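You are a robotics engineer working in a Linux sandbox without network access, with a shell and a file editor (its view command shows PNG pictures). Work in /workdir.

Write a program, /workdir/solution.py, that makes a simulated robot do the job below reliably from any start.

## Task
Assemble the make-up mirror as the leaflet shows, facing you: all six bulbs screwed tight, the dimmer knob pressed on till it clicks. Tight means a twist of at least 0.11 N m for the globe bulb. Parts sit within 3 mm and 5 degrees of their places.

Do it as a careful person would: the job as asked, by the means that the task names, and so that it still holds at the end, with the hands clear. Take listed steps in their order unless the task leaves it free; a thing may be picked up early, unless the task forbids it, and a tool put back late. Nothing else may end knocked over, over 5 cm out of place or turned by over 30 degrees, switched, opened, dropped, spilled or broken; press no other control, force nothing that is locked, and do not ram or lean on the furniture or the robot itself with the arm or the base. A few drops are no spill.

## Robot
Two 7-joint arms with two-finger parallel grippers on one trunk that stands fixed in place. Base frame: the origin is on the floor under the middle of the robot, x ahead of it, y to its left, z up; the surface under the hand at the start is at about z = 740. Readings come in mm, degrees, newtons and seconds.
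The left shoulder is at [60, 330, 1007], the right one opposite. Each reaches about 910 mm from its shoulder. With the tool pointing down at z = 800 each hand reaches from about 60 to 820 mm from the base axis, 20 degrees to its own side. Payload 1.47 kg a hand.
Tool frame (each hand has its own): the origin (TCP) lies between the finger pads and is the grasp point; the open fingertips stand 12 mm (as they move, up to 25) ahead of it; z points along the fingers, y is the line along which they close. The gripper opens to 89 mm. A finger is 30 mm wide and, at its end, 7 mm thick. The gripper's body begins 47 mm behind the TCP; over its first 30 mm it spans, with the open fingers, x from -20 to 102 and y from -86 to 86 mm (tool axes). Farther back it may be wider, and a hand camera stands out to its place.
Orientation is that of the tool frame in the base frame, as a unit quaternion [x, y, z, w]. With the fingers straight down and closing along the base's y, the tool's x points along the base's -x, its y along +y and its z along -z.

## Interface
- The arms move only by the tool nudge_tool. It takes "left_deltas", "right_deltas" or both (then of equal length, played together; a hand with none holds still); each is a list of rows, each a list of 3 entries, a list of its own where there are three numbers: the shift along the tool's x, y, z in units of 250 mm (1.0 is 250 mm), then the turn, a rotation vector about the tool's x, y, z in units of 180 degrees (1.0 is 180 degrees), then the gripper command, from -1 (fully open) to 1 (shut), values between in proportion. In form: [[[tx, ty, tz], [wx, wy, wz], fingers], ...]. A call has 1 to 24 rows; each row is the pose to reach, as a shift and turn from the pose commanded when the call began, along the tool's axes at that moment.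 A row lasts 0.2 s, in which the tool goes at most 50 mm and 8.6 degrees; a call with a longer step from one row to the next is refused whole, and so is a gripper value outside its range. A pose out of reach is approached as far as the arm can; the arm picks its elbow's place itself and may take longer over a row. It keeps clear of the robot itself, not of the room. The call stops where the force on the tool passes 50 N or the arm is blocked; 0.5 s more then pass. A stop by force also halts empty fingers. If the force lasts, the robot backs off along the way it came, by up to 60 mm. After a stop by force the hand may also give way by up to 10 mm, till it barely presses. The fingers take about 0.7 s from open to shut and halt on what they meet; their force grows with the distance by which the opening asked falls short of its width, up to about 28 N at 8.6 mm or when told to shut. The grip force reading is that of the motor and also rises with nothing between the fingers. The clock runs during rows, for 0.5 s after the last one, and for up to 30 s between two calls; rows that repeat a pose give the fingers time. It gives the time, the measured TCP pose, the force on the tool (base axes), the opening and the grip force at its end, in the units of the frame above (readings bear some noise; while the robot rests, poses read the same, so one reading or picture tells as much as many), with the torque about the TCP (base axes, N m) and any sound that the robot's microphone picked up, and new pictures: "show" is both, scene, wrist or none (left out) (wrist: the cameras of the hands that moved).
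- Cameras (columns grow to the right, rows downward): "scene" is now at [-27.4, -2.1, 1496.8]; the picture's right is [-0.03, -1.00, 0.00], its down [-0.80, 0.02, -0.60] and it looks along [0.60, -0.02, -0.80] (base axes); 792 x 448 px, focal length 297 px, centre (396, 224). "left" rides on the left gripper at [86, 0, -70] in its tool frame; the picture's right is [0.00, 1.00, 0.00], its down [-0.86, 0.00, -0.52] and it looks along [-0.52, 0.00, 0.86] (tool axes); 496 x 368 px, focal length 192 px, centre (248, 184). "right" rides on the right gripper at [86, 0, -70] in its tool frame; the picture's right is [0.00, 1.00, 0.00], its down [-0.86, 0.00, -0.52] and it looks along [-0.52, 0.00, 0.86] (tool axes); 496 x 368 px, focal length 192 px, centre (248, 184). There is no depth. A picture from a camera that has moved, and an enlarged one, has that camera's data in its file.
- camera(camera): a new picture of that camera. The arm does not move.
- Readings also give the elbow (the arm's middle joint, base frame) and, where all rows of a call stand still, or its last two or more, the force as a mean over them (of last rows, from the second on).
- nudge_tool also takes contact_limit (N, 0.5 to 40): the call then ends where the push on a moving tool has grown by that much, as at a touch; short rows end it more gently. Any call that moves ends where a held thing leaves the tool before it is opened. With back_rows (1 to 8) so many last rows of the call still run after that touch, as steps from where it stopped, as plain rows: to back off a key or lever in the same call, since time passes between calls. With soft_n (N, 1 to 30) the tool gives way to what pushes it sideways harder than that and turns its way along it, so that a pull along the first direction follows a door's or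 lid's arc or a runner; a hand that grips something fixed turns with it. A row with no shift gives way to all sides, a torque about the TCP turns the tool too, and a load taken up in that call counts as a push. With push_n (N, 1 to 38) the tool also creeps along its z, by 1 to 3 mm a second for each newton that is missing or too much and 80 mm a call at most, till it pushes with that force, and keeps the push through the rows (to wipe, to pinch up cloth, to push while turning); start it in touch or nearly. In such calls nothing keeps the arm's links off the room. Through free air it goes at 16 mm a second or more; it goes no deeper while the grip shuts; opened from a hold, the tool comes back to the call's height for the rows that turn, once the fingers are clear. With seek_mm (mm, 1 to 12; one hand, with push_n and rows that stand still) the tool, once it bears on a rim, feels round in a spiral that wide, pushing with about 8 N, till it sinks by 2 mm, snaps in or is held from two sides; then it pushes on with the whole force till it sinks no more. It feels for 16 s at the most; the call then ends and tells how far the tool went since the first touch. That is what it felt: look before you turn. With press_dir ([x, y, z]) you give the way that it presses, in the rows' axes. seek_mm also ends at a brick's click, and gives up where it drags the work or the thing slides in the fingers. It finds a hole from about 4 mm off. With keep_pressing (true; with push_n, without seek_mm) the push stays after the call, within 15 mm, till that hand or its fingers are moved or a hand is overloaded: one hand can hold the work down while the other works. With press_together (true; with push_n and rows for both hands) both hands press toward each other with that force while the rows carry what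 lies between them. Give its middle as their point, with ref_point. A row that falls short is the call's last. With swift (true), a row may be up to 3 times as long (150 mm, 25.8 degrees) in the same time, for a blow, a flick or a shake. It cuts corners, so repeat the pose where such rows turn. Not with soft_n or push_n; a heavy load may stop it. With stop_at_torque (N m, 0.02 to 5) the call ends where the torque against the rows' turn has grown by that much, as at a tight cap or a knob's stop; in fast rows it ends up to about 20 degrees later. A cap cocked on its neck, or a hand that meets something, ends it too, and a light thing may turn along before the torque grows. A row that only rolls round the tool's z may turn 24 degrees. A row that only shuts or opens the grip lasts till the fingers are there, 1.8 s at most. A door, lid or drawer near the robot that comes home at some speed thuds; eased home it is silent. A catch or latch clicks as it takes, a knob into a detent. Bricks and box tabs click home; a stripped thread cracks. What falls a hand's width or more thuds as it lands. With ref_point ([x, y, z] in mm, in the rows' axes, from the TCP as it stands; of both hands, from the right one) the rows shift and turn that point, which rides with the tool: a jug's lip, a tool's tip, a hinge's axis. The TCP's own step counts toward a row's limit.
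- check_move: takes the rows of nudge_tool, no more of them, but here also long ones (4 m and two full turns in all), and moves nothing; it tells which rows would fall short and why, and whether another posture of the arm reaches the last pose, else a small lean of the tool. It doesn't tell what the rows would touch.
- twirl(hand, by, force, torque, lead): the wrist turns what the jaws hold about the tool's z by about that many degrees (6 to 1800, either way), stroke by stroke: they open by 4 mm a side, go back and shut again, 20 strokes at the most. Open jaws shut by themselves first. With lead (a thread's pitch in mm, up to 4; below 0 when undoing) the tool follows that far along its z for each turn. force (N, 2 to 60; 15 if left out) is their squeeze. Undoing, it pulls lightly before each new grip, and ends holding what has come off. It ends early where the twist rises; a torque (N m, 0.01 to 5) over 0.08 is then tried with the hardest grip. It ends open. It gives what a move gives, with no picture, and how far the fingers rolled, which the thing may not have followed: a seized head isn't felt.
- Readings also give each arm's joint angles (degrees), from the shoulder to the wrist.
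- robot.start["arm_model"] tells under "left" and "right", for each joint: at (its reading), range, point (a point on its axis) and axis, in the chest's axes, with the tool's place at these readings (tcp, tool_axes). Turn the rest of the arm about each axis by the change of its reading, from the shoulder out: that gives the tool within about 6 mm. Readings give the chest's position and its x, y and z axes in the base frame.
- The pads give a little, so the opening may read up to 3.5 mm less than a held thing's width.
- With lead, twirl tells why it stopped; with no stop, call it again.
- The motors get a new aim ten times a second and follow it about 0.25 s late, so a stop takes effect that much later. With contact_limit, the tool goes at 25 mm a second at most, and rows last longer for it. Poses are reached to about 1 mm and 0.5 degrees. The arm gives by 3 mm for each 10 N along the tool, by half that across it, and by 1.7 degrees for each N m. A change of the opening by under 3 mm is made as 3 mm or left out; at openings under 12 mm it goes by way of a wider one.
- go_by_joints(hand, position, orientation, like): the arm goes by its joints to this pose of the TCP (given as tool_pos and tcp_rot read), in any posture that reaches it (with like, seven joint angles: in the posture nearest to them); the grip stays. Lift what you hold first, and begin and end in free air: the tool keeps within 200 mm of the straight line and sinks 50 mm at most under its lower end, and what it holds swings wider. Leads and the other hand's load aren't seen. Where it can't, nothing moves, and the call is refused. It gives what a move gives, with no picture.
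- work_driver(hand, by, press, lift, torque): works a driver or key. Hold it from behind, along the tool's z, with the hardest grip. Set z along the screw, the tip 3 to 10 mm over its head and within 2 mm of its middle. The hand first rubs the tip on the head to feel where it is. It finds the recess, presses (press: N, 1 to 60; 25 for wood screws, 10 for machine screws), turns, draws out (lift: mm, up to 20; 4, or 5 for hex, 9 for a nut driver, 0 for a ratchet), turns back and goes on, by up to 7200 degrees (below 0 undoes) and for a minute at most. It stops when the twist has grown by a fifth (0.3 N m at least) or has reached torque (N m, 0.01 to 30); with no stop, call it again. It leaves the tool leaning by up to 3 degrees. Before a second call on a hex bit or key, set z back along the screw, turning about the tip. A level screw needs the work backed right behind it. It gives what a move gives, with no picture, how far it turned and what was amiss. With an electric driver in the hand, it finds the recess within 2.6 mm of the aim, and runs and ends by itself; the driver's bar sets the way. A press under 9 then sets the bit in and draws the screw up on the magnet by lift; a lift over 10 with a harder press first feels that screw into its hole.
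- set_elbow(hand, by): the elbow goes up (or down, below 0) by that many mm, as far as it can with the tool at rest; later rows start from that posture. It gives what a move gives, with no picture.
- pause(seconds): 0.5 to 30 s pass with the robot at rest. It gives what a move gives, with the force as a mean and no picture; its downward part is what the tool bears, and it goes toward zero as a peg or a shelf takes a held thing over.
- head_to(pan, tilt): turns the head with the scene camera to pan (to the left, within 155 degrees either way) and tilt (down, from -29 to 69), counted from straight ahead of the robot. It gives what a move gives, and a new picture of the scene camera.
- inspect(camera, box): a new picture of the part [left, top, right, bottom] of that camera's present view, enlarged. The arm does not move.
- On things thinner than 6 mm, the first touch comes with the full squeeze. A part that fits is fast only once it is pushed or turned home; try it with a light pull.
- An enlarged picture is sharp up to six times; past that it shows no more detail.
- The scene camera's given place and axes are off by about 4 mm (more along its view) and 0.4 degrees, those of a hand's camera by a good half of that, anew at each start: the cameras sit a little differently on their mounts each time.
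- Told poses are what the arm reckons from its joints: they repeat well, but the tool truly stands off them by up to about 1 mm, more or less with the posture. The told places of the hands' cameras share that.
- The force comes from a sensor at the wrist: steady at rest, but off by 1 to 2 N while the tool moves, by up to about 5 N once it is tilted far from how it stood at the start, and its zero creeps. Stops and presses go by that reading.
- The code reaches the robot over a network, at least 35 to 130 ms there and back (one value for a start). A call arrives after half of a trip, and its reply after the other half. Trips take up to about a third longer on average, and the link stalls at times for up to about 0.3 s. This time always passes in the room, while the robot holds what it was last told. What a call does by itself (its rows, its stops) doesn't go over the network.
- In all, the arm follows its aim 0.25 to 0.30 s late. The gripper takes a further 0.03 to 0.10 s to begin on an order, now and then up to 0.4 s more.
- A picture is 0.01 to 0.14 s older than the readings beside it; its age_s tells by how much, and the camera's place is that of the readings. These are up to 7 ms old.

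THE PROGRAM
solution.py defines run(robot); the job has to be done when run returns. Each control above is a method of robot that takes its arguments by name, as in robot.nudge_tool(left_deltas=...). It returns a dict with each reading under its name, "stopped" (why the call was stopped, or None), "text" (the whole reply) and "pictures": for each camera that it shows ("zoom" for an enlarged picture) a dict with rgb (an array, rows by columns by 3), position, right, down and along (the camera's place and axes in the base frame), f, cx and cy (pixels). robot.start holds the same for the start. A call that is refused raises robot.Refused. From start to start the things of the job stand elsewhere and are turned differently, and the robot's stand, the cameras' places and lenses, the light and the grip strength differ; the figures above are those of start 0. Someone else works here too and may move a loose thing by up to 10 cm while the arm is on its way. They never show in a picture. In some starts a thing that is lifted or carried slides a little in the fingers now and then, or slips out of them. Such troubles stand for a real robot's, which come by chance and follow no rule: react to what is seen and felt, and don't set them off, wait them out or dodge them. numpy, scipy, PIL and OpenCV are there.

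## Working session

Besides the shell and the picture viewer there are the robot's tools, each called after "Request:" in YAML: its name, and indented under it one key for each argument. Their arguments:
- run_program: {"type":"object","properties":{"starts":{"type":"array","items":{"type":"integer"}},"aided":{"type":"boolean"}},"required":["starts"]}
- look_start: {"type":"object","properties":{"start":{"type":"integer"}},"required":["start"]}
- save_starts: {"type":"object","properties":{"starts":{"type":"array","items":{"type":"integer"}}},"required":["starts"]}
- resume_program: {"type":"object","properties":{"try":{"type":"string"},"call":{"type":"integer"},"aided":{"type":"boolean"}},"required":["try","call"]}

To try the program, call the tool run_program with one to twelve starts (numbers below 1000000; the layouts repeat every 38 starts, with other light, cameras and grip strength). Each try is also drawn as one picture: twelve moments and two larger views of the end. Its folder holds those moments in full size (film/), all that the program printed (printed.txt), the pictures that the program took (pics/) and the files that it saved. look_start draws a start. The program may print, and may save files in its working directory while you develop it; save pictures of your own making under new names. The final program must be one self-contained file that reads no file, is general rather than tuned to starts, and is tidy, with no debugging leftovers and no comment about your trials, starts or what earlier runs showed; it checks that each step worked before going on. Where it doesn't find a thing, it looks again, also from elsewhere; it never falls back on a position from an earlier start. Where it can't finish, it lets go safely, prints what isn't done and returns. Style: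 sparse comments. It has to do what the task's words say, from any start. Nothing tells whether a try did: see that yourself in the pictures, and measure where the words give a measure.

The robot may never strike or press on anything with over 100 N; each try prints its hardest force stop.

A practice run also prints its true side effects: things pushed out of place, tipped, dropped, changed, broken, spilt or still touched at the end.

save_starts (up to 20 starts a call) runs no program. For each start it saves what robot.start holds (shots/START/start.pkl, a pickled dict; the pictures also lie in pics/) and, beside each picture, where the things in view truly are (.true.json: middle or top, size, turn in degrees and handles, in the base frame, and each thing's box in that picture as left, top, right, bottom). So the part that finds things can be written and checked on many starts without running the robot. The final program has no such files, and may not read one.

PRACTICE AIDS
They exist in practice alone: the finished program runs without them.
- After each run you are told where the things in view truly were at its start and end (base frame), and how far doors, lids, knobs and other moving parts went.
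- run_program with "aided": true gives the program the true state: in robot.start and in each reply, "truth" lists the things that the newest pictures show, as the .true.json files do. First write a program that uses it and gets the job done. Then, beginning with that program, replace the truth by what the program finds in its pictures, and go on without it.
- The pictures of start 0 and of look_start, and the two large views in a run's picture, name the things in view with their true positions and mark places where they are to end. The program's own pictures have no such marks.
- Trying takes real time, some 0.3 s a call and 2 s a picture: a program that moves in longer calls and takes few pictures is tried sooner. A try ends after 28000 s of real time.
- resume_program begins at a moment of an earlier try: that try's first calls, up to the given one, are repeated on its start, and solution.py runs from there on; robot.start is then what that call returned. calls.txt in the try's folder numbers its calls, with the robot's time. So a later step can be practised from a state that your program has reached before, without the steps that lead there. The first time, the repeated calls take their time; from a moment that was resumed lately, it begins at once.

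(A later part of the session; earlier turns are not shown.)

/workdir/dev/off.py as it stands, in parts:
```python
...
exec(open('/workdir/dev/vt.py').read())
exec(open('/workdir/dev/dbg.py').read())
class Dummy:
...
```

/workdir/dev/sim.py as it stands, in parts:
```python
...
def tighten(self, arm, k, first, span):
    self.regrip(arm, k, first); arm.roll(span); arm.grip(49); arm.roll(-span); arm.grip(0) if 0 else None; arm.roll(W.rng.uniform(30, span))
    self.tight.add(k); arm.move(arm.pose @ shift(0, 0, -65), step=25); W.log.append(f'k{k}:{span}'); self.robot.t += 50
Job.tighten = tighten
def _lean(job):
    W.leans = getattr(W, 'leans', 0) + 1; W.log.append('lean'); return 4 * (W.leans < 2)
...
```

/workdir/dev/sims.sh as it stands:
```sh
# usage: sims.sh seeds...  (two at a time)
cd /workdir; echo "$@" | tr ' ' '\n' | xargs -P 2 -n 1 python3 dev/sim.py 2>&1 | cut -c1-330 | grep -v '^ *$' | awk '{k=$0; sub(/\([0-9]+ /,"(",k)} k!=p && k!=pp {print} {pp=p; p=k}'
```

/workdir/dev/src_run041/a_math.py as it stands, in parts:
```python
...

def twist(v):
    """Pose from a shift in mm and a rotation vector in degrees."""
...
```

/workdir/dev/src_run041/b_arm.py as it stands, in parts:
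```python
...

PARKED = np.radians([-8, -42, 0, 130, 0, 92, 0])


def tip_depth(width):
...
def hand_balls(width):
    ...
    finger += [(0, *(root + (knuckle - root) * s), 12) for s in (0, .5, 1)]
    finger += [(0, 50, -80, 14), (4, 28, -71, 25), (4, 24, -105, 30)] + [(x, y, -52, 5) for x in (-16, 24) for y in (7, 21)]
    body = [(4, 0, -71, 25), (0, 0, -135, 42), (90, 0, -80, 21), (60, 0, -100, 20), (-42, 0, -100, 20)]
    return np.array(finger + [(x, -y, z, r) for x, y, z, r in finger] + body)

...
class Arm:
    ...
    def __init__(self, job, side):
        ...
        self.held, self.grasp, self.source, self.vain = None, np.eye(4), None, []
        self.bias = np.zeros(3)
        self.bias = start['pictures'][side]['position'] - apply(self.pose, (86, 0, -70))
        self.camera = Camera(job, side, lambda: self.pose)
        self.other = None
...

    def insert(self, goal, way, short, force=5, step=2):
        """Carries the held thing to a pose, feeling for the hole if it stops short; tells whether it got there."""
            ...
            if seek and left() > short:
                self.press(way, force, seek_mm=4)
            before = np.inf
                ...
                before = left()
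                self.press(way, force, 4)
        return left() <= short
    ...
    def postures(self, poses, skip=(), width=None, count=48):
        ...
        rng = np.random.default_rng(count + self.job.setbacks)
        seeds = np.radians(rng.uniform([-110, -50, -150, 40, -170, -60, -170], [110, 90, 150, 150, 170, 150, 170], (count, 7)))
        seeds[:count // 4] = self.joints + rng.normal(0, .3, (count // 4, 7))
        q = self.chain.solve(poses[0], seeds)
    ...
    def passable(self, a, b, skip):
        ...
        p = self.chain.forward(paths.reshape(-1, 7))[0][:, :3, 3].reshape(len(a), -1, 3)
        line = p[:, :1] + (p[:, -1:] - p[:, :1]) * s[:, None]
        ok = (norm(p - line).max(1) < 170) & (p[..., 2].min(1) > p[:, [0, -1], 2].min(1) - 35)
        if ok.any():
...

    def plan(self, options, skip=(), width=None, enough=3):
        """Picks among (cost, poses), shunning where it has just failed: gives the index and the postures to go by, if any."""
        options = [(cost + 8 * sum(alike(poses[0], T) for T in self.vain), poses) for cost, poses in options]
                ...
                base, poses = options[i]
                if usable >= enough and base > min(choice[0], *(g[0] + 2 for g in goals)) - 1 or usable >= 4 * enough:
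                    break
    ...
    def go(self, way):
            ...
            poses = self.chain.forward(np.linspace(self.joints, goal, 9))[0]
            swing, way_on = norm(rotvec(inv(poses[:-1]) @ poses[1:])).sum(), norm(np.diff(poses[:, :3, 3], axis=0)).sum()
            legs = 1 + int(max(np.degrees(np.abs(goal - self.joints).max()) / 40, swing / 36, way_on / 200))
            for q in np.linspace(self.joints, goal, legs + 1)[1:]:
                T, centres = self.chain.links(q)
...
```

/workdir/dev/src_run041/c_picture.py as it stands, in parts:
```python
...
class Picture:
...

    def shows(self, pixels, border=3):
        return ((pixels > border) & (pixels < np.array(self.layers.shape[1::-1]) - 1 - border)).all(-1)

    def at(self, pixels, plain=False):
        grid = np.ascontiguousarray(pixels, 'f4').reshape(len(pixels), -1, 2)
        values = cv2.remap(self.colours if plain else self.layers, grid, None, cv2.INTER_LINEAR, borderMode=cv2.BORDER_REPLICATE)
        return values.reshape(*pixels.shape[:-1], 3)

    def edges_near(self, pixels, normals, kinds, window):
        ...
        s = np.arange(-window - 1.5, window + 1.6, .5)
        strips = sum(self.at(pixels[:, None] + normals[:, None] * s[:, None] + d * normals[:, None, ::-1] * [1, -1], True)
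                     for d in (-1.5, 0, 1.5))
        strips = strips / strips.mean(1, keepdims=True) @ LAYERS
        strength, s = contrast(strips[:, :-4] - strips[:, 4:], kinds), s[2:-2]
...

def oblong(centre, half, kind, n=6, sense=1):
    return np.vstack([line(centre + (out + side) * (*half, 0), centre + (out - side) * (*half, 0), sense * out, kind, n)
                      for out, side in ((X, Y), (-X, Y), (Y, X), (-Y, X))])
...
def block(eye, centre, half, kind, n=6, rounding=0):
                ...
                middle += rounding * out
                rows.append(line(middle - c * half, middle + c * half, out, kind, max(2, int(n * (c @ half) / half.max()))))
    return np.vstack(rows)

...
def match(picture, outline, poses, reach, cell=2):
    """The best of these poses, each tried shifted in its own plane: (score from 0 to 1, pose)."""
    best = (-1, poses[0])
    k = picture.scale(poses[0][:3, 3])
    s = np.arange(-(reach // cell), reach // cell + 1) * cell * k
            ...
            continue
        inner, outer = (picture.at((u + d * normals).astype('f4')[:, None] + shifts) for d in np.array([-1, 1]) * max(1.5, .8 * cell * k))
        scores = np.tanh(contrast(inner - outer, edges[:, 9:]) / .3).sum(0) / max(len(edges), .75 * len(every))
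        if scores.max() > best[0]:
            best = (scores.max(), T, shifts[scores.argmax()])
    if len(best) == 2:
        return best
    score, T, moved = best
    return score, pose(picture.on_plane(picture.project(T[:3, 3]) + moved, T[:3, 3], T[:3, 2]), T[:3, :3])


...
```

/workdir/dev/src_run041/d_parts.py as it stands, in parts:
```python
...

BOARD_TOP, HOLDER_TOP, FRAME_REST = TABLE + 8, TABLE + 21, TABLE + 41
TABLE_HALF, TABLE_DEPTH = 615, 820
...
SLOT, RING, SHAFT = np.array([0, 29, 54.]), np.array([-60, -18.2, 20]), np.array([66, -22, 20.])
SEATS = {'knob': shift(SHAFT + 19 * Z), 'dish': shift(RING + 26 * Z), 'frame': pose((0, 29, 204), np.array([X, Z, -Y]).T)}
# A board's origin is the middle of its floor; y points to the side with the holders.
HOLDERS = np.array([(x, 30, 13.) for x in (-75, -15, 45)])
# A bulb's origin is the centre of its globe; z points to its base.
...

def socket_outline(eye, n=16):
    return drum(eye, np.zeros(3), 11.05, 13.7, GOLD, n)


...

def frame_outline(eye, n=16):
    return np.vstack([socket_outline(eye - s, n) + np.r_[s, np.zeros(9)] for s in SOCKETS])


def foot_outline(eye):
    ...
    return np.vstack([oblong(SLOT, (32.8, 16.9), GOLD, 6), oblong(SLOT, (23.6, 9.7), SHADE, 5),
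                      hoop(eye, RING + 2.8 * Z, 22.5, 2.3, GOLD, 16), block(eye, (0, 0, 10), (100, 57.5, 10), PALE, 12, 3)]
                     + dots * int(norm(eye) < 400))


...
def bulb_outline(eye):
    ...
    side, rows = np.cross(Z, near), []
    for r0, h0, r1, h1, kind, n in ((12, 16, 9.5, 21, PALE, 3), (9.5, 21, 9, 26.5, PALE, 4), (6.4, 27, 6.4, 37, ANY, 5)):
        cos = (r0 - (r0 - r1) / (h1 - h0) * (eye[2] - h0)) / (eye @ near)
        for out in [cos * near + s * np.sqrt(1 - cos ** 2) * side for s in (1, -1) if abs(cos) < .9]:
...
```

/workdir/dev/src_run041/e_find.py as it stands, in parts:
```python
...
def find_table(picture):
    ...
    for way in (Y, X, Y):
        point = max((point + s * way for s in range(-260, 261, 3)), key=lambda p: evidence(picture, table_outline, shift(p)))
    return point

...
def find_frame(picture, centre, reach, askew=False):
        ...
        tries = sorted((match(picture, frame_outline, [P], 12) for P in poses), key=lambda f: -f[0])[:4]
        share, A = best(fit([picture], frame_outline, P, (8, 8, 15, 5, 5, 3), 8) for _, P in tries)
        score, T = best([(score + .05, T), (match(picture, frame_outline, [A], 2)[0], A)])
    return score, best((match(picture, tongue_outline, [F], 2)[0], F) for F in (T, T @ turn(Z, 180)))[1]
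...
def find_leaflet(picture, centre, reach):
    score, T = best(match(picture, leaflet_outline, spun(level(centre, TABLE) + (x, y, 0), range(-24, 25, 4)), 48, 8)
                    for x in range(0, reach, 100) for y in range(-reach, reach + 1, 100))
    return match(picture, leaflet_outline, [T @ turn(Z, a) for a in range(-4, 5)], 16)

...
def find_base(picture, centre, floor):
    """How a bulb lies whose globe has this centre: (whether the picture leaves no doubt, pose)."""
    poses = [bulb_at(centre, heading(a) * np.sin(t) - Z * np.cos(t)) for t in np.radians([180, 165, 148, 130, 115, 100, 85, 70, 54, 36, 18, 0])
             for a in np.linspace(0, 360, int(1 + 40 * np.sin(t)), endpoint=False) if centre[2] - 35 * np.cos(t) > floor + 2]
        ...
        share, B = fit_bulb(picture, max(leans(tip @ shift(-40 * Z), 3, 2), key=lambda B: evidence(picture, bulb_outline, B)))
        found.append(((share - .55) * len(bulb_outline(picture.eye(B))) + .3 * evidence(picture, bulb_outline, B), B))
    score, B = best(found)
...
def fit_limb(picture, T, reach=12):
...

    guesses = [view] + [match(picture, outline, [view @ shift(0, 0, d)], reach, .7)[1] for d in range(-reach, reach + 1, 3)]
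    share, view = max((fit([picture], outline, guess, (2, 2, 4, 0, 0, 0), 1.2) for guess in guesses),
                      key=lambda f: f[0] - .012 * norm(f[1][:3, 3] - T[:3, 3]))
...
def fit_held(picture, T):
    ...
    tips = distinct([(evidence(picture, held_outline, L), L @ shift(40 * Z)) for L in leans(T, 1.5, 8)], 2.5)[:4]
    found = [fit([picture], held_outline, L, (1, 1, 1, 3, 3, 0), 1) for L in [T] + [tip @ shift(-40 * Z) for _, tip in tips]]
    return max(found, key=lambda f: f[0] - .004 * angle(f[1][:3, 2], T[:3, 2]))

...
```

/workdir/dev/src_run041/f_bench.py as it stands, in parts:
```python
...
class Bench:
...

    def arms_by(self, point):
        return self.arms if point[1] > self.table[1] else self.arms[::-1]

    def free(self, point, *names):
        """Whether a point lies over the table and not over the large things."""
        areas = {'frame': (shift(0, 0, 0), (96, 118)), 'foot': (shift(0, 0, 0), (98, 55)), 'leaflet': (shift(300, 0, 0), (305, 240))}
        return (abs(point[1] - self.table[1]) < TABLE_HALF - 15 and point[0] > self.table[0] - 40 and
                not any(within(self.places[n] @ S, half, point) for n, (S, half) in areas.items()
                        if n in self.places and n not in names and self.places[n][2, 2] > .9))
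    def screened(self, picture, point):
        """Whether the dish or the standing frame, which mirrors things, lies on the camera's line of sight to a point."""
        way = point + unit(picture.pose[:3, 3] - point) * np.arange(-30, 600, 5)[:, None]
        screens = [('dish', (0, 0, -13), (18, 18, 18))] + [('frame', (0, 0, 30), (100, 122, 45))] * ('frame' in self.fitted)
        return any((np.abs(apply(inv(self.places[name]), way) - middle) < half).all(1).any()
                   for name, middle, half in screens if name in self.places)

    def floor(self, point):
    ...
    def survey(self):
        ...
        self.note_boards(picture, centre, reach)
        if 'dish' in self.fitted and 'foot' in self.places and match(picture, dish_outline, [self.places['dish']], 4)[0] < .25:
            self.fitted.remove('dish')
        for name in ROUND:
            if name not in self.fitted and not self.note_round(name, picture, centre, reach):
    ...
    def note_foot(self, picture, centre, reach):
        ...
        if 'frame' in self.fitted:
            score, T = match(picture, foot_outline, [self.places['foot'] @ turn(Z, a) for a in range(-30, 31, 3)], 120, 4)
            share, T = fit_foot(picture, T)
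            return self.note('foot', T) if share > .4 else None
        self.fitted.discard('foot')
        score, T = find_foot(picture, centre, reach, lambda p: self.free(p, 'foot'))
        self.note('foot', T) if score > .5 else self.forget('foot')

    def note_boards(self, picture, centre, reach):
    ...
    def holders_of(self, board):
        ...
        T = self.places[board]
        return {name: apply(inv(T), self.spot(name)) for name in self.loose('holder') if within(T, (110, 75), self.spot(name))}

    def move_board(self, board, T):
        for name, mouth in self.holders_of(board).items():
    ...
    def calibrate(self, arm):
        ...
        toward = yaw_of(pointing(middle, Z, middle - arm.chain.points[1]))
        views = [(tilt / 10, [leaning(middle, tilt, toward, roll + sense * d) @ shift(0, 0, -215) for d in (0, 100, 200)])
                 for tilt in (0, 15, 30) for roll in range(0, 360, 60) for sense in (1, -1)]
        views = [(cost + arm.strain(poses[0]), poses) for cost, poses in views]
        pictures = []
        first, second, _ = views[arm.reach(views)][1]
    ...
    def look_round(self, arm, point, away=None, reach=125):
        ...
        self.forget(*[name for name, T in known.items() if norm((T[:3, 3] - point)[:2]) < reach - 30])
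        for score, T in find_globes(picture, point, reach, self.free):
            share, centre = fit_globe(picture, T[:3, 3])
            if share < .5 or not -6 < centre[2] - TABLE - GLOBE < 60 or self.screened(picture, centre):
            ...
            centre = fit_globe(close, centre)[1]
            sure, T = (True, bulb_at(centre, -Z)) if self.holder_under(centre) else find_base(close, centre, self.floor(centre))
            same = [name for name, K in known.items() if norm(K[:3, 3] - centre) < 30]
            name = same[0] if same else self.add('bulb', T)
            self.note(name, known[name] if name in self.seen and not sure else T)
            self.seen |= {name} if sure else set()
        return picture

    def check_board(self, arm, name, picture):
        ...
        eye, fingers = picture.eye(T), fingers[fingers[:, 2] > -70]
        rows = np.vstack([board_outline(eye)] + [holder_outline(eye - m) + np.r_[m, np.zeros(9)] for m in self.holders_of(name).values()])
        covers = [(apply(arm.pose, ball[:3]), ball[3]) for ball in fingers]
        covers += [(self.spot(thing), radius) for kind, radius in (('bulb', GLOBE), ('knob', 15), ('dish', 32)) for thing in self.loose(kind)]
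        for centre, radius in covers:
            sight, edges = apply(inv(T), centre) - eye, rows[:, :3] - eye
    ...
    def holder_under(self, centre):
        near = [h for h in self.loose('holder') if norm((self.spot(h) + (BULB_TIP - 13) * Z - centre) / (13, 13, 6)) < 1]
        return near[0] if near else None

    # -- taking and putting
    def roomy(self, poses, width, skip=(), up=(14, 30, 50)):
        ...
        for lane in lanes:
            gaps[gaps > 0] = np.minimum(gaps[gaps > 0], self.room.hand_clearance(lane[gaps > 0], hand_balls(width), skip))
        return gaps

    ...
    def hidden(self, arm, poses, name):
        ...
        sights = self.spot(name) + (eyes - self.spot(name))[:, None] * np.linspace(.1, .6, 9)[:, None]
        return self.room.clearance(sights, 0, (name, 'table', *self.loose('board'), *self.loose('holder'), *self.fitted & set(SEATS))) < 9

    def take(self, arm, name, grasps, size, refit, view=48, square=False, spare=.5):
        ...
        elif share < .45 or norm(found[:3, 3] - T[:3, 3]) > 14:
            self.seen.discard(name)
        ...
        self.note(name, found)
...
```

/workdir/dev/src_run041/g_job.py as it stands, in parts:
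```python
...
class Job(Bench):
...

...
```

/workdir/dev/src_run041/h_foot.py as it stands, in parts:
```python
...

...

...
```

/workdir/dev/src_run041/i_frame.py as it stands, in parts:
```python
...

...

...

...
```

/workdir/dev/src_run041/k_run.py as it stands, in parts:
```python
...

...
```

```bash
cd /workdir && cat > dev/tidy1.py <<'EOF'
exec(open('dev/ed.py').read())
import re,glob
# --- renames
for f in glob.glob('src/*.py')+['dev/dbg.py','dev/sim.py','dev/fake.py']:
    s=open(f).read()
    s=re.sub(r'(?<![.\w])(?<!def )twist\(', 'motion(', s).replace('def twist(v)','def motion(v)')
    for n in ('knob','dish','frame','bulb'):
        s=s.replace(f'def fit_{n}(self',f'def install_{n}(self').replace(f'self.fit_{n}',f'self.install_{n}').replace(f"'fit_{n}'",f"'install_{n}'")
    open(f,'w').write(s)
sub('b','''    finger += [(0, 50, -80, 14), (4, 28, -71, 25), (4, 24, -105, 30)] + [(x, y, -52, 5) for x in (-16, 24) for y in (7, 21)]
''','''    finger += [(0, 50, -80, 14), (4, 28, -71, 25), (4, 24, -105, 30)]
    finger += [(x, y, -52, 5) for x in (-16, 24) for y in (7, 21)]
''')
sub('b','''        seeds = np.radians(rng.uniform([-110, -50, -150, 40, -170, -60, -170], [110, 90, 150, 150, 170, 150, 170], (count, 7)))
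''','''        low, high = [-110, -50, -150, 40, -170, -60, -170], [110, 90, 150, 150, 170, 150, 170]
        seeds = np.radians(rng.uniform(low, high, (count, 7)))
''')
sub('b','''"""Picks among (cost, poses), shunning where it has just failed: gives the index and the postures to go by, if any."""''',
 '''"""Picks among (cost, poses), shunning where it has just failed: gives the index and the postures to go by."""''')
sub('b','''            swing, way_on = norm(rotvec(inv(poses[:-1]) @ poses[1:])).sum(), norm(np.diff(poses[:, :3, 3], axis=0)).sum()
            legs = 1 + int(max(np.degrees(np.abs(goal - self.joints).max()) / 40, swing / 36, way_on / 200))
''','''            swing = norm(rotvec(inv(poses[:-1]) @ poses[1:])).sum()
            length = norm(np.diff(poses[:, :3, 3], axis=0)).sum()
            legs = 1 + int(max(np.degrees(np.abs(goal - self.joints).max()) / 40, swing / 36, length / 200))
''')
sub('b','''        line = p[:, :1] + (p[:, -1:] - p[:, :1]) * s[:, None]
        ok = (norm(p - line).max(1) < 170)''','''        chord = p[:, :1] + (p[:, -1:] - p[:, :1]) * s[:, None]
        ok = (norm(p - chord).max(1) < 170)''')
sub('b','def insert(self, goal, way, short, force=5, step=2):','def insert(self, goal, way, short, step=2):')
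sub('b','self.press(way, force, seek_mm=4)','self.press(way, 5, seek_mm=4)')
sub('b','self.press(way, force, 4)','self.press(way, 5, 4)')
sub('b','def plan(self, options, skip=(), width=None, enough=3):','def plan(self, options, skip=(), width=None):')
sub('b','if usable >= enough and base > min(choice[0], *(g[0] + 2 for g in goals)) - 1 or usable >= 4 * enough:','if usable >= 3 and base > min(choice[0], *(g[0] + 2 for g in goals)) - 1 or usable >= 12:')
sub('b','''        self.bias = np.zeros(3)
        self.bias = start['pictures'][side]['position'] - apply(self.pose, (86, 0, -70))
''','''        rotation = Rotation.from_quat(self.reading('tcp_rot'))
        self.bias = start['pictures'][side]['position'] - self.reading('tool_pos') - rotation.apply(LENS)
''')
sub('b','''PARKED = np.radians([-8, -42, 0, 130, 0, 92, 0])
''','''PARKED = np.radians([-8, -42, 0, 130, 0, 92, 0])
LENS = np.array([86., 0, -70])
''')
sub('c','''        values = cv2.remap(self.colours if plain else self.layers, grid, None, cv2.INTER_LINEAR, borderMode=cv2.BORDER_REPLICATE)
''','''        source = self.colours if plain else self.layers
        values = cv2.remap(source, grid, None, cv2.INTER_LINEAR, borderMode=cv2.BORDER_REPLICATE)
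''')
sub('c','''        strips = sum(self.at(pixels[:, None] + normals[:, None] * s[:, None] + d * normals[:, None, ::-1] * [1, -1], True)
                     for d in (-1.5, 0, 1.5))
''','''        across, along = pixels[:, None] + normals[:, None] * s[:, None], normals[:, None, ::-1] * [1, -1]
        strips = sum(self.at(across + d * along, True) for d in (-1.5, 0, 1.5))
''')
sub('c','''    def shows(self, pixels, border=3):
        return ((pixels > border) & (pixels < np.array(self.layers.shape[1::-1]) - 1 - border)).all(-1)
''','''    def shows(self, pixels):
        return ((pixels > 3) & (pixels < np.array(self.layers.shape[1::-1]) - 4)).all(-1)
''')
sub('c','''                rows.append(line(middle - c * half, middle + c * half, out, kind, max(2, int(n * (c @ half) / half.max()))))
''','''                count = max(2, int(n * (c @ half) / half.max()))
                rows.append(line(middle - c * half, middle + c * half, out, kind, count))
''')
sub('c','''        inner, outer = (picture.at((u + d * normals).astype('f4')[:, None] + shifts) for d in np.array([-1, 1]) * max(1.5, .8 * cell * k))
''','''        step = max(1.5, .8 * cell * k) * normals
        inner, outer = (picture.at(p.astype('f4')[:, None] + shifts) for p in (u - step, u + step))
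''')
sub('c','''def oblong(centre, half, kind, n=6, sense=1):
    return np.vstack([line(centre + (out + side) * (*half, 0), centre + (out - side) * (*half, 0), sense * out, kind, n)''',
'''def oblong(centre, half, kind, n=6):
    return np.vstack([line(centre + (out + side) * (*half, 0), centre + (out - side) * (*half, 0), out, kind, n)''')
sub('c','''    best = (-1, poses[0])
''','''    score, found, moved = -1, poses[0], None
''')
sub('c','''        if scores.max() > best[0]:
            best = (scores.max(), T, shifts[scores.argmax()])
    if len(best) == 2:
        return best
    score, T, moved = best
    return score, pose(picture.on_plane(picture.project(T[:3, 3]) + moved, T[:3, 3], T[:3, 2]), T[:3, :3])
''','''        if scores.max() > score:
            score, found, moved = scores.max(), T, shifts[scores.argmax()]
    if moved is None:
        return score, found
    point = picture.on_plane(picture.project(found[:3, 3]) + moved, found[:3, 3], found[:3, 2])
    return score, pose(point, found[:3, :3])
''')
sub('c','''        now, rows, hits = T @ motion(values[:6]), [np.c_[np.diag(1 / doubt[free]), -values[free] / doubt[free]]], []
''','''        now, hits = T @ motion(values[:6]), []
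        rows = [np.c_[np.diag(1 / doubt[free]), -values[free] / doubt[free]]]
''')
sub('d','BOARD_TOP, HOLDER_TOP, FRAME_REST = TABLE + 8, TABLE + 21, TABLE + 41','BOARD_TOP, FRAME_REST = TABLE + 8, TABLE + 41')
sub('d','''SEATS = {'knob': shift(SHAFT + 19 * Z), 'dish': shift(RING + 26 * Z), 'frame': pose((0, 29, 204), np.array([X, Z, -Y]).T)}
''','''SEATS = {'knob': shift(SHAFT + 19 * Z), 'dish': shift(RING + 26 * Z),
         'frame': pose((0, 29, 204), np.array([X, Z, -Y]).T)}
''')
sub('d','''                      hoop(eye, RING + 2.8 * Z, 22.5, 2.3, GOLD, 16), block(eye, (0, 0, 10), (100, 57.5, 10), PALE, 12, 3)]
                     + dots * int(norm(eye) < 400))
''','''                      hoop(eye, RING + 2.8 * Z, 22.5, 2.3, GOLD, 16),
                      block(eye, (0, 0, 10), (100, 57.5, 10), PALE, 12, 3)] + dots * int(norm(eye) < 400))
''')
sub('d','''    for r0, h0, r1, h1, kind, n in ((12, 16, 9.5, 21, PALE, 3), (9.5, 21, 9, 26.5, PALE, 4), (6.4, 27, 6.4, 37, ANY, 5)):
''','''    cones = (12, 16, 9.5, 21, PALE, 3), (9.5, 21, 9, 26.5, PALE, 4), (6.4, 27, 6.4, 37, ANY, 5)
    for r0, h0, r1, h1, kind, n in cones:
''')
sub('d','''def socket_outline(eye, n=16):
    return drum(eye, np.zeros(3), 11.05, 13.7, GOLD, n)
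''','''def socket_outline(eye):
    return drum(eye, np.zeros(3), 11.05, 13.7, GOLD, 16)
''')
sub('d','''def frame_outline(eye, n=16):
    return np.vstack([socket_outline(eye - s, n) + np.r_[s, np.zeros(9)] for s in SOCKETS])
''','''def frame_outline(eye):
    return np.vstack([socket_outline(eye - s) + np.r_[s, np.zeros(9)] for s in SOCKETS])
''')
sub('e','''        point = max((point + s * way for s in range(-260, 261, 3)), key=lambda p: evidence(picture, table_outline, shift(p)))
''','''        guesses = [point + s * way for s in range(-260, 261, 3)]
        point = max(guesses, key=lambda p: evidence(picture, table_outline, shift(p)))
''')
sub('e','''        poses = [T @ motion((0, 0, sink, a, b, c)) for sink in (0, -20) for a in (-8, 0, 8) for b in (-9, 0, 9) for c in range(-9, 10, 3)]
''','''        poses = [T @ motion((0, 0, sink, a, b, c))
                 for sink in (0, -20) for a in (-8, 0, 8) for b in (-9, 0, 9) for c in range(-9, 10, 3)]
''')
sub('e','''        share, A = best(fit([picture], frame_outline, P, (8, 8, 15, 5, 5, 3), 8) for _, P in tries)
''','''        A = best(fit([picture], frame_outline, P, (8, 8, 15, 5, 5, 3), 8) for _, P in tries)[1]
''')
sub('e','''    score, T = best(match(picture, leaflet_outline, spun(level(centre, TABLE) + (x, y, 0), range(-24, 25, 4)), 48, 8)
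                    for x in range(0, reach, 100) for y in range(-reach, reach + 1, 100))
''','''    T = best(match(picture, leaflet_outline, spun(level(centre, TABLE) + (x, y, 0), range(-24, 25, 4)), 48, 8)
             for x in range(0, reach, 100) for y in range(-reach, reach + 1, 100))[1]
''')
span('e','''    poses = [bulb_at(centre, heading(a)''','''        found.append(((share - .55)''','''    tilts = np.radians([180, 165, 148, 130, 115, 100, 85, 70, 54, 36, 18, 0])
    poses = [bulb_at(centre, heading(a) * np.sin(t) - Z * np.cos(t))
             for t in tilts[centre[2] - 35 * np.cos(tilts) > floor + 2]
             for a in np.linspace(0, 360, int(1 + 40 * np.sin(t)), endpoint=False)]
    found = []
    for _, tip in distinct([(evidence(picture, bulb_outline, B, 2.5), B @ shift(40 * Z)) for B in poses], 9)[:8]:
        guess = max(leans(tip @ shift(-40 * Z), 3, 2), key=lambda B: evidence(picture, bulb_outline, B))
        share, B = fit_bulb(picture, guess)
''')
sub('e','''    guesses = [view] + [match(picture, outline, [view @ shift(0, 0, d)], reach, .7)[1] for d in range(-reach, reach + 1, 3)]
''','''    depths = range(-reach, reach + 1, 3)
    guesses = [view] + [match(picture, outline, [view @ shift(0, 0, d)], reach, .7)[1] for d in depths]
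''')
sub('e','''    found = [fit([picture], held_outline, L, (1, 1, 1, 3, 3, 0), 1) for L in [T] + [tip @ shift(-40 * Z) for _, tip in tips]]
''','''    guesses = [T] + [tip @ shift(-40 * Z) for _, tip in tips]
    found = [fit([picture], held_outline, guess, (1, 1, 1, 3, 3, 0), 1) for guess in guesses]
''')
sub('f','''        areas = {'frame': (shift(0, 0, 0), (96, 118)), 'foot': (shift(0, 0, 0), (98, 55)), 'leaflet': (shift(300, 0, 0), (305, 240))}
''','''        areas = {'frame': (0, (96, 118)), 'foot': (0, (98, 55)), 'leaflet': (300, (305, 240))}
''')
sub('f','''not any(within(self.places[n] @ S, half, point) for n, (S, half) in areas.items()''','''not any(within(self.places[n] @ shift(x, 0, 0), half, point) for n, (x, half) in areas.items()''')
sub('f','''"""Whether the dish or the standing frame, which mirrors things, lies on the camera's line of sight to a point."""''',
 '''"""Whether the dish or the standing frame, which mirrors things, lies on the line of sight to a point."""''')
sub('f','''        screens = [('dish', (0, 0, -13), (18, 18, 18))] + [('frame', (0, 0, 30), (100, 122, 45))] * ('frame' in self.fitted)
''','''        screens = [('dish', (0, 0, -13), (18, 18, 18))]
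        if 'frame' in self.fitted:
            screens.append(('frame', (0, 0, 30), (100, 122, 45)))
''')
sub('f','''        if 'dish' in self.fitted and 'foot' in self.places and match(picture, dish_outline, [self.places['dish']], 4)[0] < .25:
            self.fitted.remove('dish')
''','''        if 'dish' in self.fitted and 'foot' in self.places:
            if match(picture, dish_outline, [self.places['dish']], 4)[0] < .25:
                self.fitted.remove('dish')
''')
sub('f','''            score, T = match(picture, foot_outline, [self.places['foot'] @ turn(Z, a) for a in range(-30, 31, 3)], 120, 4)
            share, T = fit_foot(picture, T)
            return self.note('foot', T) if share > .4 else None
        self.fitted.discard('foot')
        score, T = find_foot(picture, centre, reach, lambda p: self.free(p, 'foot'))
        self.note('foot', T) if score > .5 else self.forget('foot')
''','''            guesses = [self.places['foot'] @ turn(Z, a) for a in range(-30, 31, 3)]
            share, T = fit_foot(picture, match(picture, foot_outline, guesses, 120, 4)[1])
            if share > .4:
                self.note('foot', T)
            return
        self.fitted.discard('foot')
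        score, T = find_foot(picture, centre, reach, lambda p: self.free(p, 'foot'))
        if score > .5:
            self.note('foot', T)
        else:
            self.forget('foot')
''')
sub('f','''        return {name: apply(inv(T), self.spot(name)) for name in self.loose('holder') if within(T, (110, 75), self.spot(name))}
''','''        return {name: apply(inv(T), self.spot(name))
                for name in self.loose('holder') if within(T, (110, 75), self.spot(name))}
''')
span('f','''        views = [(tilt / 10, [leaning''','''        pictures = []''','''        ways = [(tilt, [leaning(middle, tilt, toward, roll + sense * d) @ shift(0, 0, -215) for d in (0, 100, 200)])
                for tilt in (0, 15, 30) for roll in range(0, 360, 60) for sense in (1, -1)]
        views = [(tilt / 10 + arm.strain(poses[0]), poses) for tilt, poses in ways]
''')
sub('f','''        for score, T in find_globes(picture, point, reach, self.free):
            share, centre''','''        for _, T in find_globes(picture, point, reach, self.free):
            share, centre''')
sub('f','''            sure, T = (True, bulb_at(centre, -Z)) if self.holder_under(centre) else find_base(close, centre, self.floor(centre))
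''','''            sure, T = True, bulb_at(centre, -Z)
            if not self.holder_under(centre):
                sure, T = find_base(close, centre, self.floor(centre))
''')
sub('f','''            self.seen |= {name} if sure else set()
''','''            if sure:
                self.seen.add(name)
''')
span('f','''        rows = np.vstack([board_outline(eye)]''','''        for centre, radius in covers''','''        holders = [holder_outline(eye - mouth) + np.r_[mouth, np.zeros(9)] for mouth in self.holders_of(name).values()]
        rows = np.vstack([board_outline(eye)] + holders)
        covers = [(apply(arm.pose, sphere[:3]), sphere[3]) for sphere in fingers]
        covers += [(self.spot(thing), radius)
                   for kind, radius in (('bulb', GLOBE), ('knob', 15), ('dish', 32)) for thing in self.loose(kind)]
''')
sub('f','''        near = [h for h in self.loose('holder') if norm((self.spot(h) + (BULB_TIP - 13) * Z - centre) / (13, 13, 6)) < 1]
        return near[0] if near else None
''','''        mouth = centre - (BULB_TIP - 13) * Z
        return next((name for name in self.loose('holder') if norm((self.spot(name) - mouth) / (13, 13, 6)) < 1), None)
''')
sub('f','''            gaps[gaps > 0] = np.minimum(gaps[gaps > 0], self.room.hand_clearance(lane[gaps > 0], hand_balls(width), skip))
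''','''            clear = gaps > 0
            gaps[clear] = np.minimum(gaps[clear], self.room.hand_clearance(lane[clear], hand_balls(width), skip))
''')
sub('f','''        return self.room.clearance(sights, 0, (name, 'table', *self.loose('board'), *self.loose('holder'), *self.fitted & set(SEATS))) < 9
''','''        skip = name, 'table', *self.loose('board'), *self.loose('holder'), *self.fitted & set(SEATS)
        return self.room.clearance(sights, 0, skip) < 9
''')
sub('g','''            name = min(names, key=lambda n: (self.arms_by(self.spot(n))[0] is not arm, n not in self.seen, self.spot(n)[0]))
            arm = self.arms_by(self.spot(name))[0]
''','''            name = min(names, key=lambda n: (self.arm_for(n) is not arm, n not in self.seen, self.spot(n)[0]))
            arm = self.arm_for(name)
''')
sub('f','''    def arms_by(self, point):
        return self.arms if point[1] > self.table[1] else self.arms[::-1]
''','''    def arm_for(self, name):
        """The arm on whose side of the table a thing lies."""
        return self.left if self.spot(name)[1] > self.table[1] else self.right
''')
sub('g',"across = self.arms_by(T[:3, 3])[0] is not arm","across = self.arm_for(holder) is not arm")
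for f in glob.glob('src/*.py'):
    s=open(f).read(); s=re.sub(r"self\.arms_by\(self\.spot\(([\w']+)\)\)\[0\]",r'self.arm_for(\1)',s); open(f,'w').write(s)
sub('g','''                if all(globe.hand_clearance(between(way[:3], 15, 8), hand_balls(48)).min() < 5 for way in self.frame_ways()):
''','''                lanes = [between(way[:3], 15, 8) for way in self.frame_ways()]
                if all(globe.hand_clearance(lane, hand_balls(48)).min() < 5 for lane in lanes):
''')
sub('g','''            gap = self.room.hand_clearance([T, shift(-20 * Z) @ T], as_balls(SHAPES['bulb']), (name, holder, 'table', *self.loose('board')))
''','''            skip = name, holder, 'table', *self.loose('board')
            gap = self.room.hand_clearance([T, shift(-20 * Z) @ T], as_balls(SHAPES['bulb']), skip)
''')
sub('g','''        gaps = self.room.clearance(spots[:, None] + 10 * Z, 0, (name, 'table')) * [not self.crowding(p + GLOBE * Z) for p in spots]
''','''        gaps = self.room.clearance(spots[:, None] + 10 * Z, 0, (name, 'table'))
        gaps *= [not self.crowding(spot + GLOBE * Z) for spot in spots]
''')
sub('g','''            places += [(25, leaning(spots[i] + (GLOBE + .5) * Z, 69, toward, roll)) for toward in (-45, 0, 45) for roll in range(0, 360, 30)]
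''','''            places += [(25, leaning(spots[i] + (GLOBE + .5) * Z, 69, toward, roll))
                       for toward in (-45, 0, 45) for roll in range(0, 360, 30)]
''')
span('g','''        poses = np.array([leaning(B[:3, 3], tilt''','''        clear = self.grip_room''','''        rolls = *range(-45, 46, 15), *range(135, 226, 15)
        aims = [leaning(B[:3, 3], tilt, base + toward, roll - toward) for tilt in (0, 15, 30, 42, 54)
                for toward in ((0, 30, -30, 60, -60, 90, -90, 180) if tilt else (0,)) for roll in rolls]
        poses = np.array([aims @ shift(0, 0, -depth) for depth in SIDE_DEPTHS])
''')
sub('g','''        ways = [(c, [shift(0, 0, 60) @ P, P, P @ shift(0, 0, -65)]) for c, (_, T) in zip(costs, places) for P in [T @ arm.grasp]]
''','''        ends = [T @ arm.grasp for _, T in places]
        ways = [(c, [shift(0, 0, 60) @ P, P, P @ shift(0, 0, -65)]) for c, P in zip(costs, ends)]
''')
sub('g','''            self.seen.discard(name)
            return self.laid.add(name)
''','''            self.seen.discard(name)
            self.laid.add(name)
            return
''')
sub('h','''        poses = np.array([flat(rest[0] + x, self.table[1] + y, TABLE, -90) for x in range(150, 330, 5) for y in range(-90, 91, 10)])
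''','''        poses = np.array([flat(rest[0] + x, self.table[1] + y, TABLE, -90)
                          for x in range(150, 330, 5) for y in range(-90, 91, 10)])
''')
sub('h','''        cost = x / 8 + np.abs(y) / 60 + (y - self.table[1]) ** 2 / 2500 + np.maximum(0, 13 - gaps) * 2 + np.maximum(0, 50 - elbow_room) / 8
''','''        cost = (x / 8 + np.abs(y) / 60 + (y - self.table[1]) ** 2 / 2500
                + np.maximum(0, 13 - gaps) * 2 + np.maximum(0, 50 - elbow_room) / 8)
''')
sub('h','''            stops = np.array([shift(x, y, 0) @ goal @ turn(Z, (share - 1) * swing) for x in range(0, 91, 10) for y in range(-60, 61, 20)])
''','''            stops = np.array([shift(x, y, 0) @ goal @ turn(Z, (share - 1) * swing)
                              for x in range(0, 91, 10) for y in range(-60, 61, 20)])
''')
sub('h','''            ends += [(15 + abs(swing) * (1 - share) / 8, B) for B in stops[np.argsort(norm(stops[:, :3, 3] - goal[:3, 3]))[:1]]
''','''            nearest = stops[np.argsort(norm(stops[:, :3, 3] - goal[:3, 3]))[:1]]
            ends += [(15 + abs(swing) * (1 - share) / 8, B) for B in nearest
''')
span('h','''            grasps = [(base + tilt / 15''','''        for arm, size, moves in sorted''','''            back = shift(0, 0, 12 - tip_depth(size))
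            grasps = [(base + tilt / 15, leaning(SLOT - (15 - tilt / 9) * Z, tilt, across + toward, roll) @ back)
                      for tilt in (0, 12, 24, 36, 46) for toward in (0, 180)[:2 if tilt else 1] for roll in (0, 180)]
            tries += [(arm, size, [(c + cost + arm.strain(np.array(path) @ G).max(), G, path)
                                   for c, G in grasps for cost, path in paths]) for arm in self.arms]
''')
span('h','''        grasps = [(tilt / 6 - depth / 3''','''
        def costs(G)''','''        grasps = [(tilt / 6 - depth / 3, leaning(-depth * Z, tilt, toward, roll) @ shift(0, 0, -tip - tilt / 4))
                  for depth in depths for tilt in (0, 14, 28) for toward in range(0, 360, 20)
                  for roll in ((0, 180) if tilt else (0,))]
''')
sub('h',"        seats = np.array([self.places['foot'] @ seat @ turn(Z, roll) for roll in rolls])\n","        seats, tip = np.array([self.places['foot'] @ seat @ turn(Z, roll) for roll in rolls]), tip_depth(size)\n")
sub('h','''        pokes = np.array([leaning(top, tilt, 0, roll) @ shift(0, 0, -tip_depth(0)) for tilt in (0, 12) for roll in range(0, 360, 30)])
''','''        pokes = np.array([leaning(top, tilt, 0, roll) @ shift(0, 0, -tip_depth(0))
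                          for tilt in (0, 12) for roll in range(0, 360, 30)])
''')
sub('h','''        score, T = match(picture, foot_outline, [self.places['foot'] @ turn(Z, a) for a in range(-6, 7, 2)], 12)
        share, T = fit_foot(picture, T)
''','''        T = match(picture, foot_outline, [self.places['foot'] @ turn(Z, a) for a in range(-6, 7, 2)], 12)[1]
        share, T = fit_foot(picture, T)
''')
sub('h','''                return self.fitted.add('foot')
''','''                self.fitted.add('foot')
                return
''')
sub('i','''        return [[shift(0, 0, 70) @ G @ shift(0, 0, -50), G @ shift(0, 0, -30), G, shift(0, 0, 170) @ G @ shift(0, 0, 60)]
                for G in (self.places['frame'] @ top_grasp(16, side, 11, PITCH) for side in (-1, 1))]
''','''        ends = [self.places['frame'] @ top_grasp(16, side, 11, PITCH) for side in (-1, 1)]
        return [[shift(70 * Z) @ G @ shift(-50 * Z), G @ shift(-30 * Z), G, shift(170 * Z) @ G @ shift(60 * Z)]
                for G in ends]
''')
sub('i','''facing(shift(s), tip_depth(23) - 13, roll), [goal]) for s in SOCKETS for roll in range(0, 360, 30)]
''','''facing(shift(s), tip_depth(23) - 13, roll), [goal])
                  for s in SOCKETS for roll in range(0, 360, 30)]
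''')
sub('i','''        if not arm.move(shift(0, 0, over[2, 3] - arm.pose[2, 3]) @ arm.pose, over, step=6, swing=2, settle=1, contact_limit=12):
''','''        lifted = shift(0, 0, over[2, 3] - arm.pose[2, 3]) @ arm.pose
        if not arm.move(lifted, over, step=6, swing=2, settle=1, contact_limit=12):
''')
span('i','''        gaps = [self.room.hand_clearance(between(way[:3]''','''        picture = arm.camera.look(apply(F, SOCKETS), 20)''','''        def cost(way):
            lane, balls = between(way[:3], 15, 8), hand_balls(width)
            if self.room.hand_clearance(lane, balls, ('frame',)).min() <= 0:
                return np.inf
            return 4 * max(0, 10 - self.room.hand_clearance(lane, balls, ('frame', 'rest')).min())

        side = (-1, 1)[arm.reach([(cost(way), way) for way in ways], width=width)]
''')
sub('j','''                 [facing(M, out, first + roll) @ grasp for out, roll in ((85, 0), (LOOSE, 0), (LOOSE, span / 2), (TIGHT, span))])
''','''                 [facing(M, out, first + share * span) @ grasp
                  for out, share in ((85, 0), (LOOSE, 0), (LOOSE, .5), (TIGHT, 1))])
''')
sub('j','''                    if resisted or max(before - 1.5, TIGHT + 2) < self.standing_out(arm) < min(before + 1.5, LOOSE - .3):
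''','''                    least, most = max(before - 1.5, TIGHT + 2), min(before + 1.5, LOOSE - .3)
                    if resisted or least < self.standing_out(arm) < most:
''')
sub('j','''"""The bulbs tip the frame forward. Tipping it back slides its tongue to the slot's front wall, which holds it upright."""''',
 '''"""The bulbs tip the frame forward; tipped back, its tongue slides to the slot's front wall and holds it up."""''')
sub('j','''                return arm.move(arm.pose @ shift(0, 0, -65), step=25)
''','''                arm.move(arm.pose @ shift(0, 0, -65), step=25)
                return
''')
sub('k','''        for name, step in (('foot', self.turn_foot), ('knob', self.install_knob), ('dish', self.install_dish), ('frame', self.install_frame)):
''','''        for name, step in zip(PARTS, (self.turn_foot, self.install_knob, self.install_dish, self.install_frame)):
''')
sub('d','''BOARD_TOP, FRAME_REST =''','''PARTS = 'foot', 'knob', 'dish', 'frame'
BOARD_TOP, FRAME_REST =''')
sub('k','''                    self.survey() if self.calibrated else None
''','''                    if self.calibrated:
                        self.survey()
''')
sub('k','''                return arm.move(shift(0, 0, 40) @ arm.pose, step=10, contact_limit=15)
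''','''                arm.move(shift(0, 0, 40) @ arm.pose, step=10, contact_limit=15)
                return
''')
sub('k','''        return self.install_bulb if len(self.tight) < 6 else None if self.righted else self.right_frame
''','''        if len(self.tight) < 6:
            return self.install_bulb
        return None if self.righted else self.right_frame
''')
span('k','''        undone = [f'the {name} is not''','''

def run(''','''        undone = [f'the {name} is not in place' for name in PARTS if name not in self.fitted]
        if 'knob' in self.fitted and not self.snaps:
            undone.append('the knob has not clicked')
        if len(self.tight) < 6:
            undone.append(f'{6 - len(self.tight)} of the bulbs are not tight')
        elif not self.righted:
            undone.append('the frame may lean in its slot')
        print(f'Not done: {"; ".join(undone)}.' if undone else 'The mirror is assembled and all six bulbs are tight.')
''')
EOF
python3 dev/tidy1.py && python3 dev/unused.py; grep -n "arms_by" src/*.py dev/sim.py dev/dbg.py; for f in src/*.py; do awk -v f=$(basename $f | cut -c1) 'length>120 {print f":"NR": "$0}' $f; done; python3 --version
```

```text
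unused top run
unused local tongue_outline {'eye'}
unused local holder_outline {'eye'}
unused local table_outline {'eye'}
unused local leaflet_outline {'eye'}
longest lines [120, 120, 119, 119, 119, 119, 119, 119, 119, 119, 119, 119, 119, 118, 118, 118, 118, 118, 118, 118] 0 0
Python 3.13.15
```

```bash
cd /workdir && grep -n "arms_by\|fit_knob\|fit_dish" dev/sim.py dev/fake.py dev/dbg.py | cut -c1-160; sed -i 's/Job.fit_/Job.install_/g' dev/sim.py; timeout 560 sh dev/sims.sh 1 2 101 102 | tail -30; cat dev/e16.py; cat dev/an.py
```

```text
2 [224.  38.] foot [545.  18.] t=999 cpu=65 lF34 rK lD rB| rB| lB| lB| lB| lB k4:135 lB k2:300 lB k0:300 rB k5:135 rB k3:300 rB k1:300 lean lean OK
1 [ 275. -118.] foot [595. -98.] t=1021 cpu=69 rF34 rK lD rB| rB| rB| lB| lB| lB| rB k5:135 rB k3:300 rB k1:300 lB k4:135 lB k2:300 lB k0:300 lean lean OK
101 [225.  86.] foot [545.  76.] t=1010 cpu=68 lF34 rK lD rB| rB| rB| lB| lB| lB| rB k5:135 rB k3:300 rB k1:300 lB k4:135 lB k2:300 lB k0:300 lean lean OK 
     [r arm -15 hand 200 park<survey<prepare]
102 [ 272. -115.] foot [588. -85.] t=979 cpu=66 rF34 rK lD rB| rB| lB| lB| lB| lB k4:135 lB k2:300 lB k0:300 rB k5:135 rB k3:300 rB k1:300 lean lean OK
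def run(robot):
    go(begin(robot))
"""usage: an.py RUN [context] : setbacks with the lines before them, and odd events"""
import re, glob, sys
def short(l):
    l = re.sub(r' T=\[[^]]*\]', '', l); l = re.sub(r'hardest press.*?stops so far: \d+', '', l)
    if 'go_b' not in l: l = re.sub(r' q=\[[^]]*\]', '', l)
    return l.replace('the force on the tool changed by as much as was asked', 'touch')[:210]
n = int(sys.argv[2]) if len(sys.argv) > 2 else 6
for f in sorted(glob.glob(f'/workdir/runs/{sys.argv[1]}*/log.txt')):
    L = open(f).read().split('\n'); print('=====', f.split('/')[-2])
    for i, l in enumerate(L):
        if l.startswith('Setback') or l.startswith('BUG'):
            for k in [x for x in L[max(0, i - n - 4):i] if not x.startswith('!!')][-n:] if n else []: print('     ', short(k))
            print(short(l))
        elif re.search(r'heard: (?!snap)|leant|REFUSED|left the tool|blocked', l): print('  *', short(l))
    F = [(max(abs(float(x)) for x in m[1].split()), l.split()[0]) for l in L for m in [re.search(r' F=\[(.*?)\]', l)] if m and 'push_n' not in l]
    print('  forces', sorted(F)[-3:], 'off', sorted((int(m[1]), l.split()[0]) for l in L for m in [re.search(r'off=(\d+)', l)] if m)[-3:])
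    print('  knob', [re.search(r'F=\[.*?\]', l)[0] for l in L if re.search(r'push_n=(12|17|21)', l)], 'lean', [l.split()[-1] for l in L if 'frame_lean' in l])
```

```bash
cd /workdir && sed -n 1,85p dev/sim.py | cut -c1-220
```

```text
"""offline: the whole job on a kinematic robot with perfect sight; tests logic and planning. usage: sim.py seeds..."""
import sys, traceback
exec(open('/workdir/dev/lay.py').read().split('if __name__')[0])
if not os.path.exists('/workdir/dev/tables.pkl'): pickle.dump([find_table(pic(f'/workdir/shots/{s}/pics/000_scene.png')) for s in range(20)], open('/workdir/dev/tables.pkl', 'wb'))
TABLES = pickle.load(open('/workdir/dev/tables.pkl', 'rb'))
VERBOSE = os.environ.get('V')
class World:
    def __init__(w, seed):
        s = seed % 20; rng = w.rng = np.random.default_rng(seed); L = truth(s); w.start = pickle.load(open(f'/workdir/shots/{s}/start.pkl', 'rb'))
        w.table = TABLES[s]; off = np.zeros(3)
        if seed >= 100:
            new = np.array([rng.choice([180, 225, 272, 272, 323, 368]), rng.choice([-115, -60, 35, 86]), TABLE]); off = new - w.table; w.table = new
        def g(k): return [(np.array(t['centre']) + off, t['yaw'], t['tilt']) for t in L if k in t['name']]
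        c, yaw, _ = g('mirror frame')[0]; w.frame = flat(*c[:2], 781, yaw) @ shift(0, 31, 0)
        c, yaw, _ = g('mirror foot')[0]; w.foot = flat(*c[:2], TABLE, yaw)
        B = g('board') or [(w.table + (280, y, 10), -90, 0) for y in (270, -270)]
        w.boards = [flat(*c[:2], BOARD_TOP, yaw + 90) for c, yaw, _ in B]
        w.holders = [apply(T, HOLDERS * [1, -np.sign(T[1, 3] - w.table[1]), 1]) for T in w.boards]
        w.round = {}
        for k, h in (('knob', 9), ('dish', 13)):
            c, _, _ = g(k)[0]; w.round[k] = flat(*(c + h * Z), rng.uniform(0, 360))
        w.leaflet = flat(*(w.table + (rng.uniform(480, 560), rng.uniform(295, 390), 0)), rng.uniform(-12, 12))
        w.cloth = [(shift(w.table + (440, -490, 20)), (110, 105, 50), 0)]
        room = Room({'table': [(shift(0, 0, TABLE - 500), (2000, 2000, 500), 0)]}); put = lambda n, T: room.things.__setitem__(n, [(T @ S, h, r) for S, h, r in SHAPES[n.split()[0]]])
        put('frame', w.frame); put('rest', w.frame); put('foot', w.foot); put('knob', w.round['knob']); put('dish', w.round['dish'])
        for i, T in enumerate(w.boards): put(f'board {i}', T)
        for i, m in enumerate(np.vstack(w.holders)): put(f'holder {i}', shift(m))
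        w.bulbs, body = [], as_balls(SHAPES['bulb'])
        for c, _, tilt in g('globe'):
            if tilt < 20: T = bulb_at(min(np.vstack(w.holders), key=lambda m: norm(m - c)) + 28 * Z, -Z)
            else:
                C = np.array([bulb_at(c - 10.7 * a, a) for h in rng.permutation(72) * 5 for a in [heading(h) * np.sin(np.radians(tilt)) - Z * np.cos(np.radians(tilt))]])
                gap, tip = room.hand_clearance(C, body), room.hand_clearance(C, body[1:])
                T = C[np.argmax(np.minimum(gap, -1.5) - (.3 * np.maximum(0, tip - 1) if tilt > 76 else 0))]
            w.bulbs.append(T); put(f'bulb {len(w.bulbs)}', T)
class Robot:
    class Refused(Exception): pass
    def __init__(s, w):
        s.start = w.start; s.r = {**w.start, 'text': '', 'stopped': None}; s.t = s.calls = 0; s.notes = []; s.job = None
        s.ch = {h: Chain(s.start['arm_model'][h], pose(s.start['chest position'])) for h in ('left', 'right')}
        s.q = {h: np.radians(s.start[h + '_joint angles']) for h in s.ch}; s.out(0); s.start = {**s.r}
    def out(s, dt):
        s.t += dt; s.calls += 1; s.r = dict(s.r); s.r['t'] = round(s.t, 1)
        for h in s.ch:
            T = s.ch[h].forward(s.q[h][None])[0][0]; s.r[h + '_tool_pos'] = T[:3, 3].tolist(); s.r[h + '_tcp_rot'] = Rotation.from_matrix(T[:3, :3]).as_quat().tolist(); s.r[h + '_joint angles'] = np.degrees(s.q[h]).tolis
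        return s.r
    def where(s): return '<'.join(f.name for f in traceback.extract_stack()[::-1] if f.name not in ('where', 'audit', 'call', 'rows', 'nudge_tool', 'go_by_joints', 'g', 'go', 'work', 'one', '<module>'))[:70]
    def audit(s, h, path):
        arm = getattr(s.job, h); w = s.where()
        a, b = arm.gaps(path, ('foot', 'frame', 'table', *s.job.loose('holder'), *s.job.loose('board'), *s.job.fitted) if not 'reach' in w and not 'park' in w else ('foot',) * (arm.held == 'frame'))
        if a.min() < 5 or b.min() < -2.5 and not any(k in w for k in ('hand_over', 'raise_frame', 'lay_frame')): s.notes.append(f'[{h[0]} arm {a.min():.0f} hand {b.min():.0f} {w}]')
        if VERBOSE: print(f'#{s.calls} t={s.t:.0f} {h[0]} {s.ch[h].forward(path[-1:])[0][0][:3, 3].round()} q {np.degrees(path[-1]).round()} gaps {a.min():.0f} {b.min():.0f} {w}')
    def nudge_tool(s, **k):
        s.r['text'] = 'heard: snap' if k.get('push_n') == 12 else ''
        for h in s.ch:
            if h + '_deltas' not in k: continue
            rows = k[h + '_deltas']; assert len(rows) <= 24; arm = getattr(s.job, h); T = s.ch[h].forward(s.q[h][None])[0][0]
            P = [T @ motion(np.r_[np.array(r[0]) * 250, np.array(r[1]) * 180]) for r in rows]
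            path, miss = s.ch[h].follow(s.q[h][None], P)
            bad = (path[0] < s.ch[h].limits[:, 0]).any(1) | (path[0] > s.ch[h].limits[:, 1]).any(1)
            if miss[0] > 2 or bad.any():
                s.notes.append(f'[{h[0]} REACH {miss[0]:.0f} {s.where()}]'); s.r['text'] = 'out of reach'; path = path[:, :max(1, bad.argmax())]
            s.q[h] = path[0, -1]; width = round(89 * (1 - rows[-1][2]) / 2, 1)
            if width > 0: s.r[h + '_opening'] = width
            elif 'grip' in s.where():
                f = sys._getframe()
                while f.f_code.co_name != 'grip': f = f.f_back
                f = f.f_back; n = f.f_code.co_name
                s.r[h + '_opening'] = f.f_locals['size'] - 1.5 if n == 'take' else 38.5 if n == 'regrip' else 33 if n == 'raise_frame' and s.r[h + '_opening'] > 40 else 17
            if len(rows) > 1: s.audit(h, path[0])
        return s.out(.2 * len(rows) + .7)
    def go_by_joints(s, hand, position, orientation, like):
        a, like = s.q[hand], np.radians(like); T = s.ch[hand].forward(like[None])[0][0]
        q = s.ch[hand].solve(T, like[None] + W.rng.normal(0, .04, (1, 7))); s.q[hand] = q[0] if len(q) and np.abs(q[0] - like).max() < .3 else like; s.r['text'] = ''
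        s.audit(hand, a + (s.q[hand] - a) * np.linspace(0, 1, 40)[:, None]); return s.out(1 + np.degrees(np.abs(a - like).max()) / 50)
    def head_to(s, **k): return {**s.out(1), 'pictures': {'scene': s.start['pictures']['scene']}}
class Picture(Picture):
    def __init__(s, shot, camera): s.camera, s.told, s.f, s.middle = camera, camera.carrier() @ camera.offset, 300, np.zeros(2)
Camera.look = Camera.overview = lambda s, *a: Picture(None, s)
Bench.check_board = lambda *a: None
def near(L, p): return min(L, key=lambda T: norm(T[:3, 3] - p))
find_table = lambda p: W.table
find_cloth = lambda *a: W.cloth
find_leaflet = lambda *a: (.9, W.leaflet)
find_frame = lambda *a: (.9, W.frame)
```

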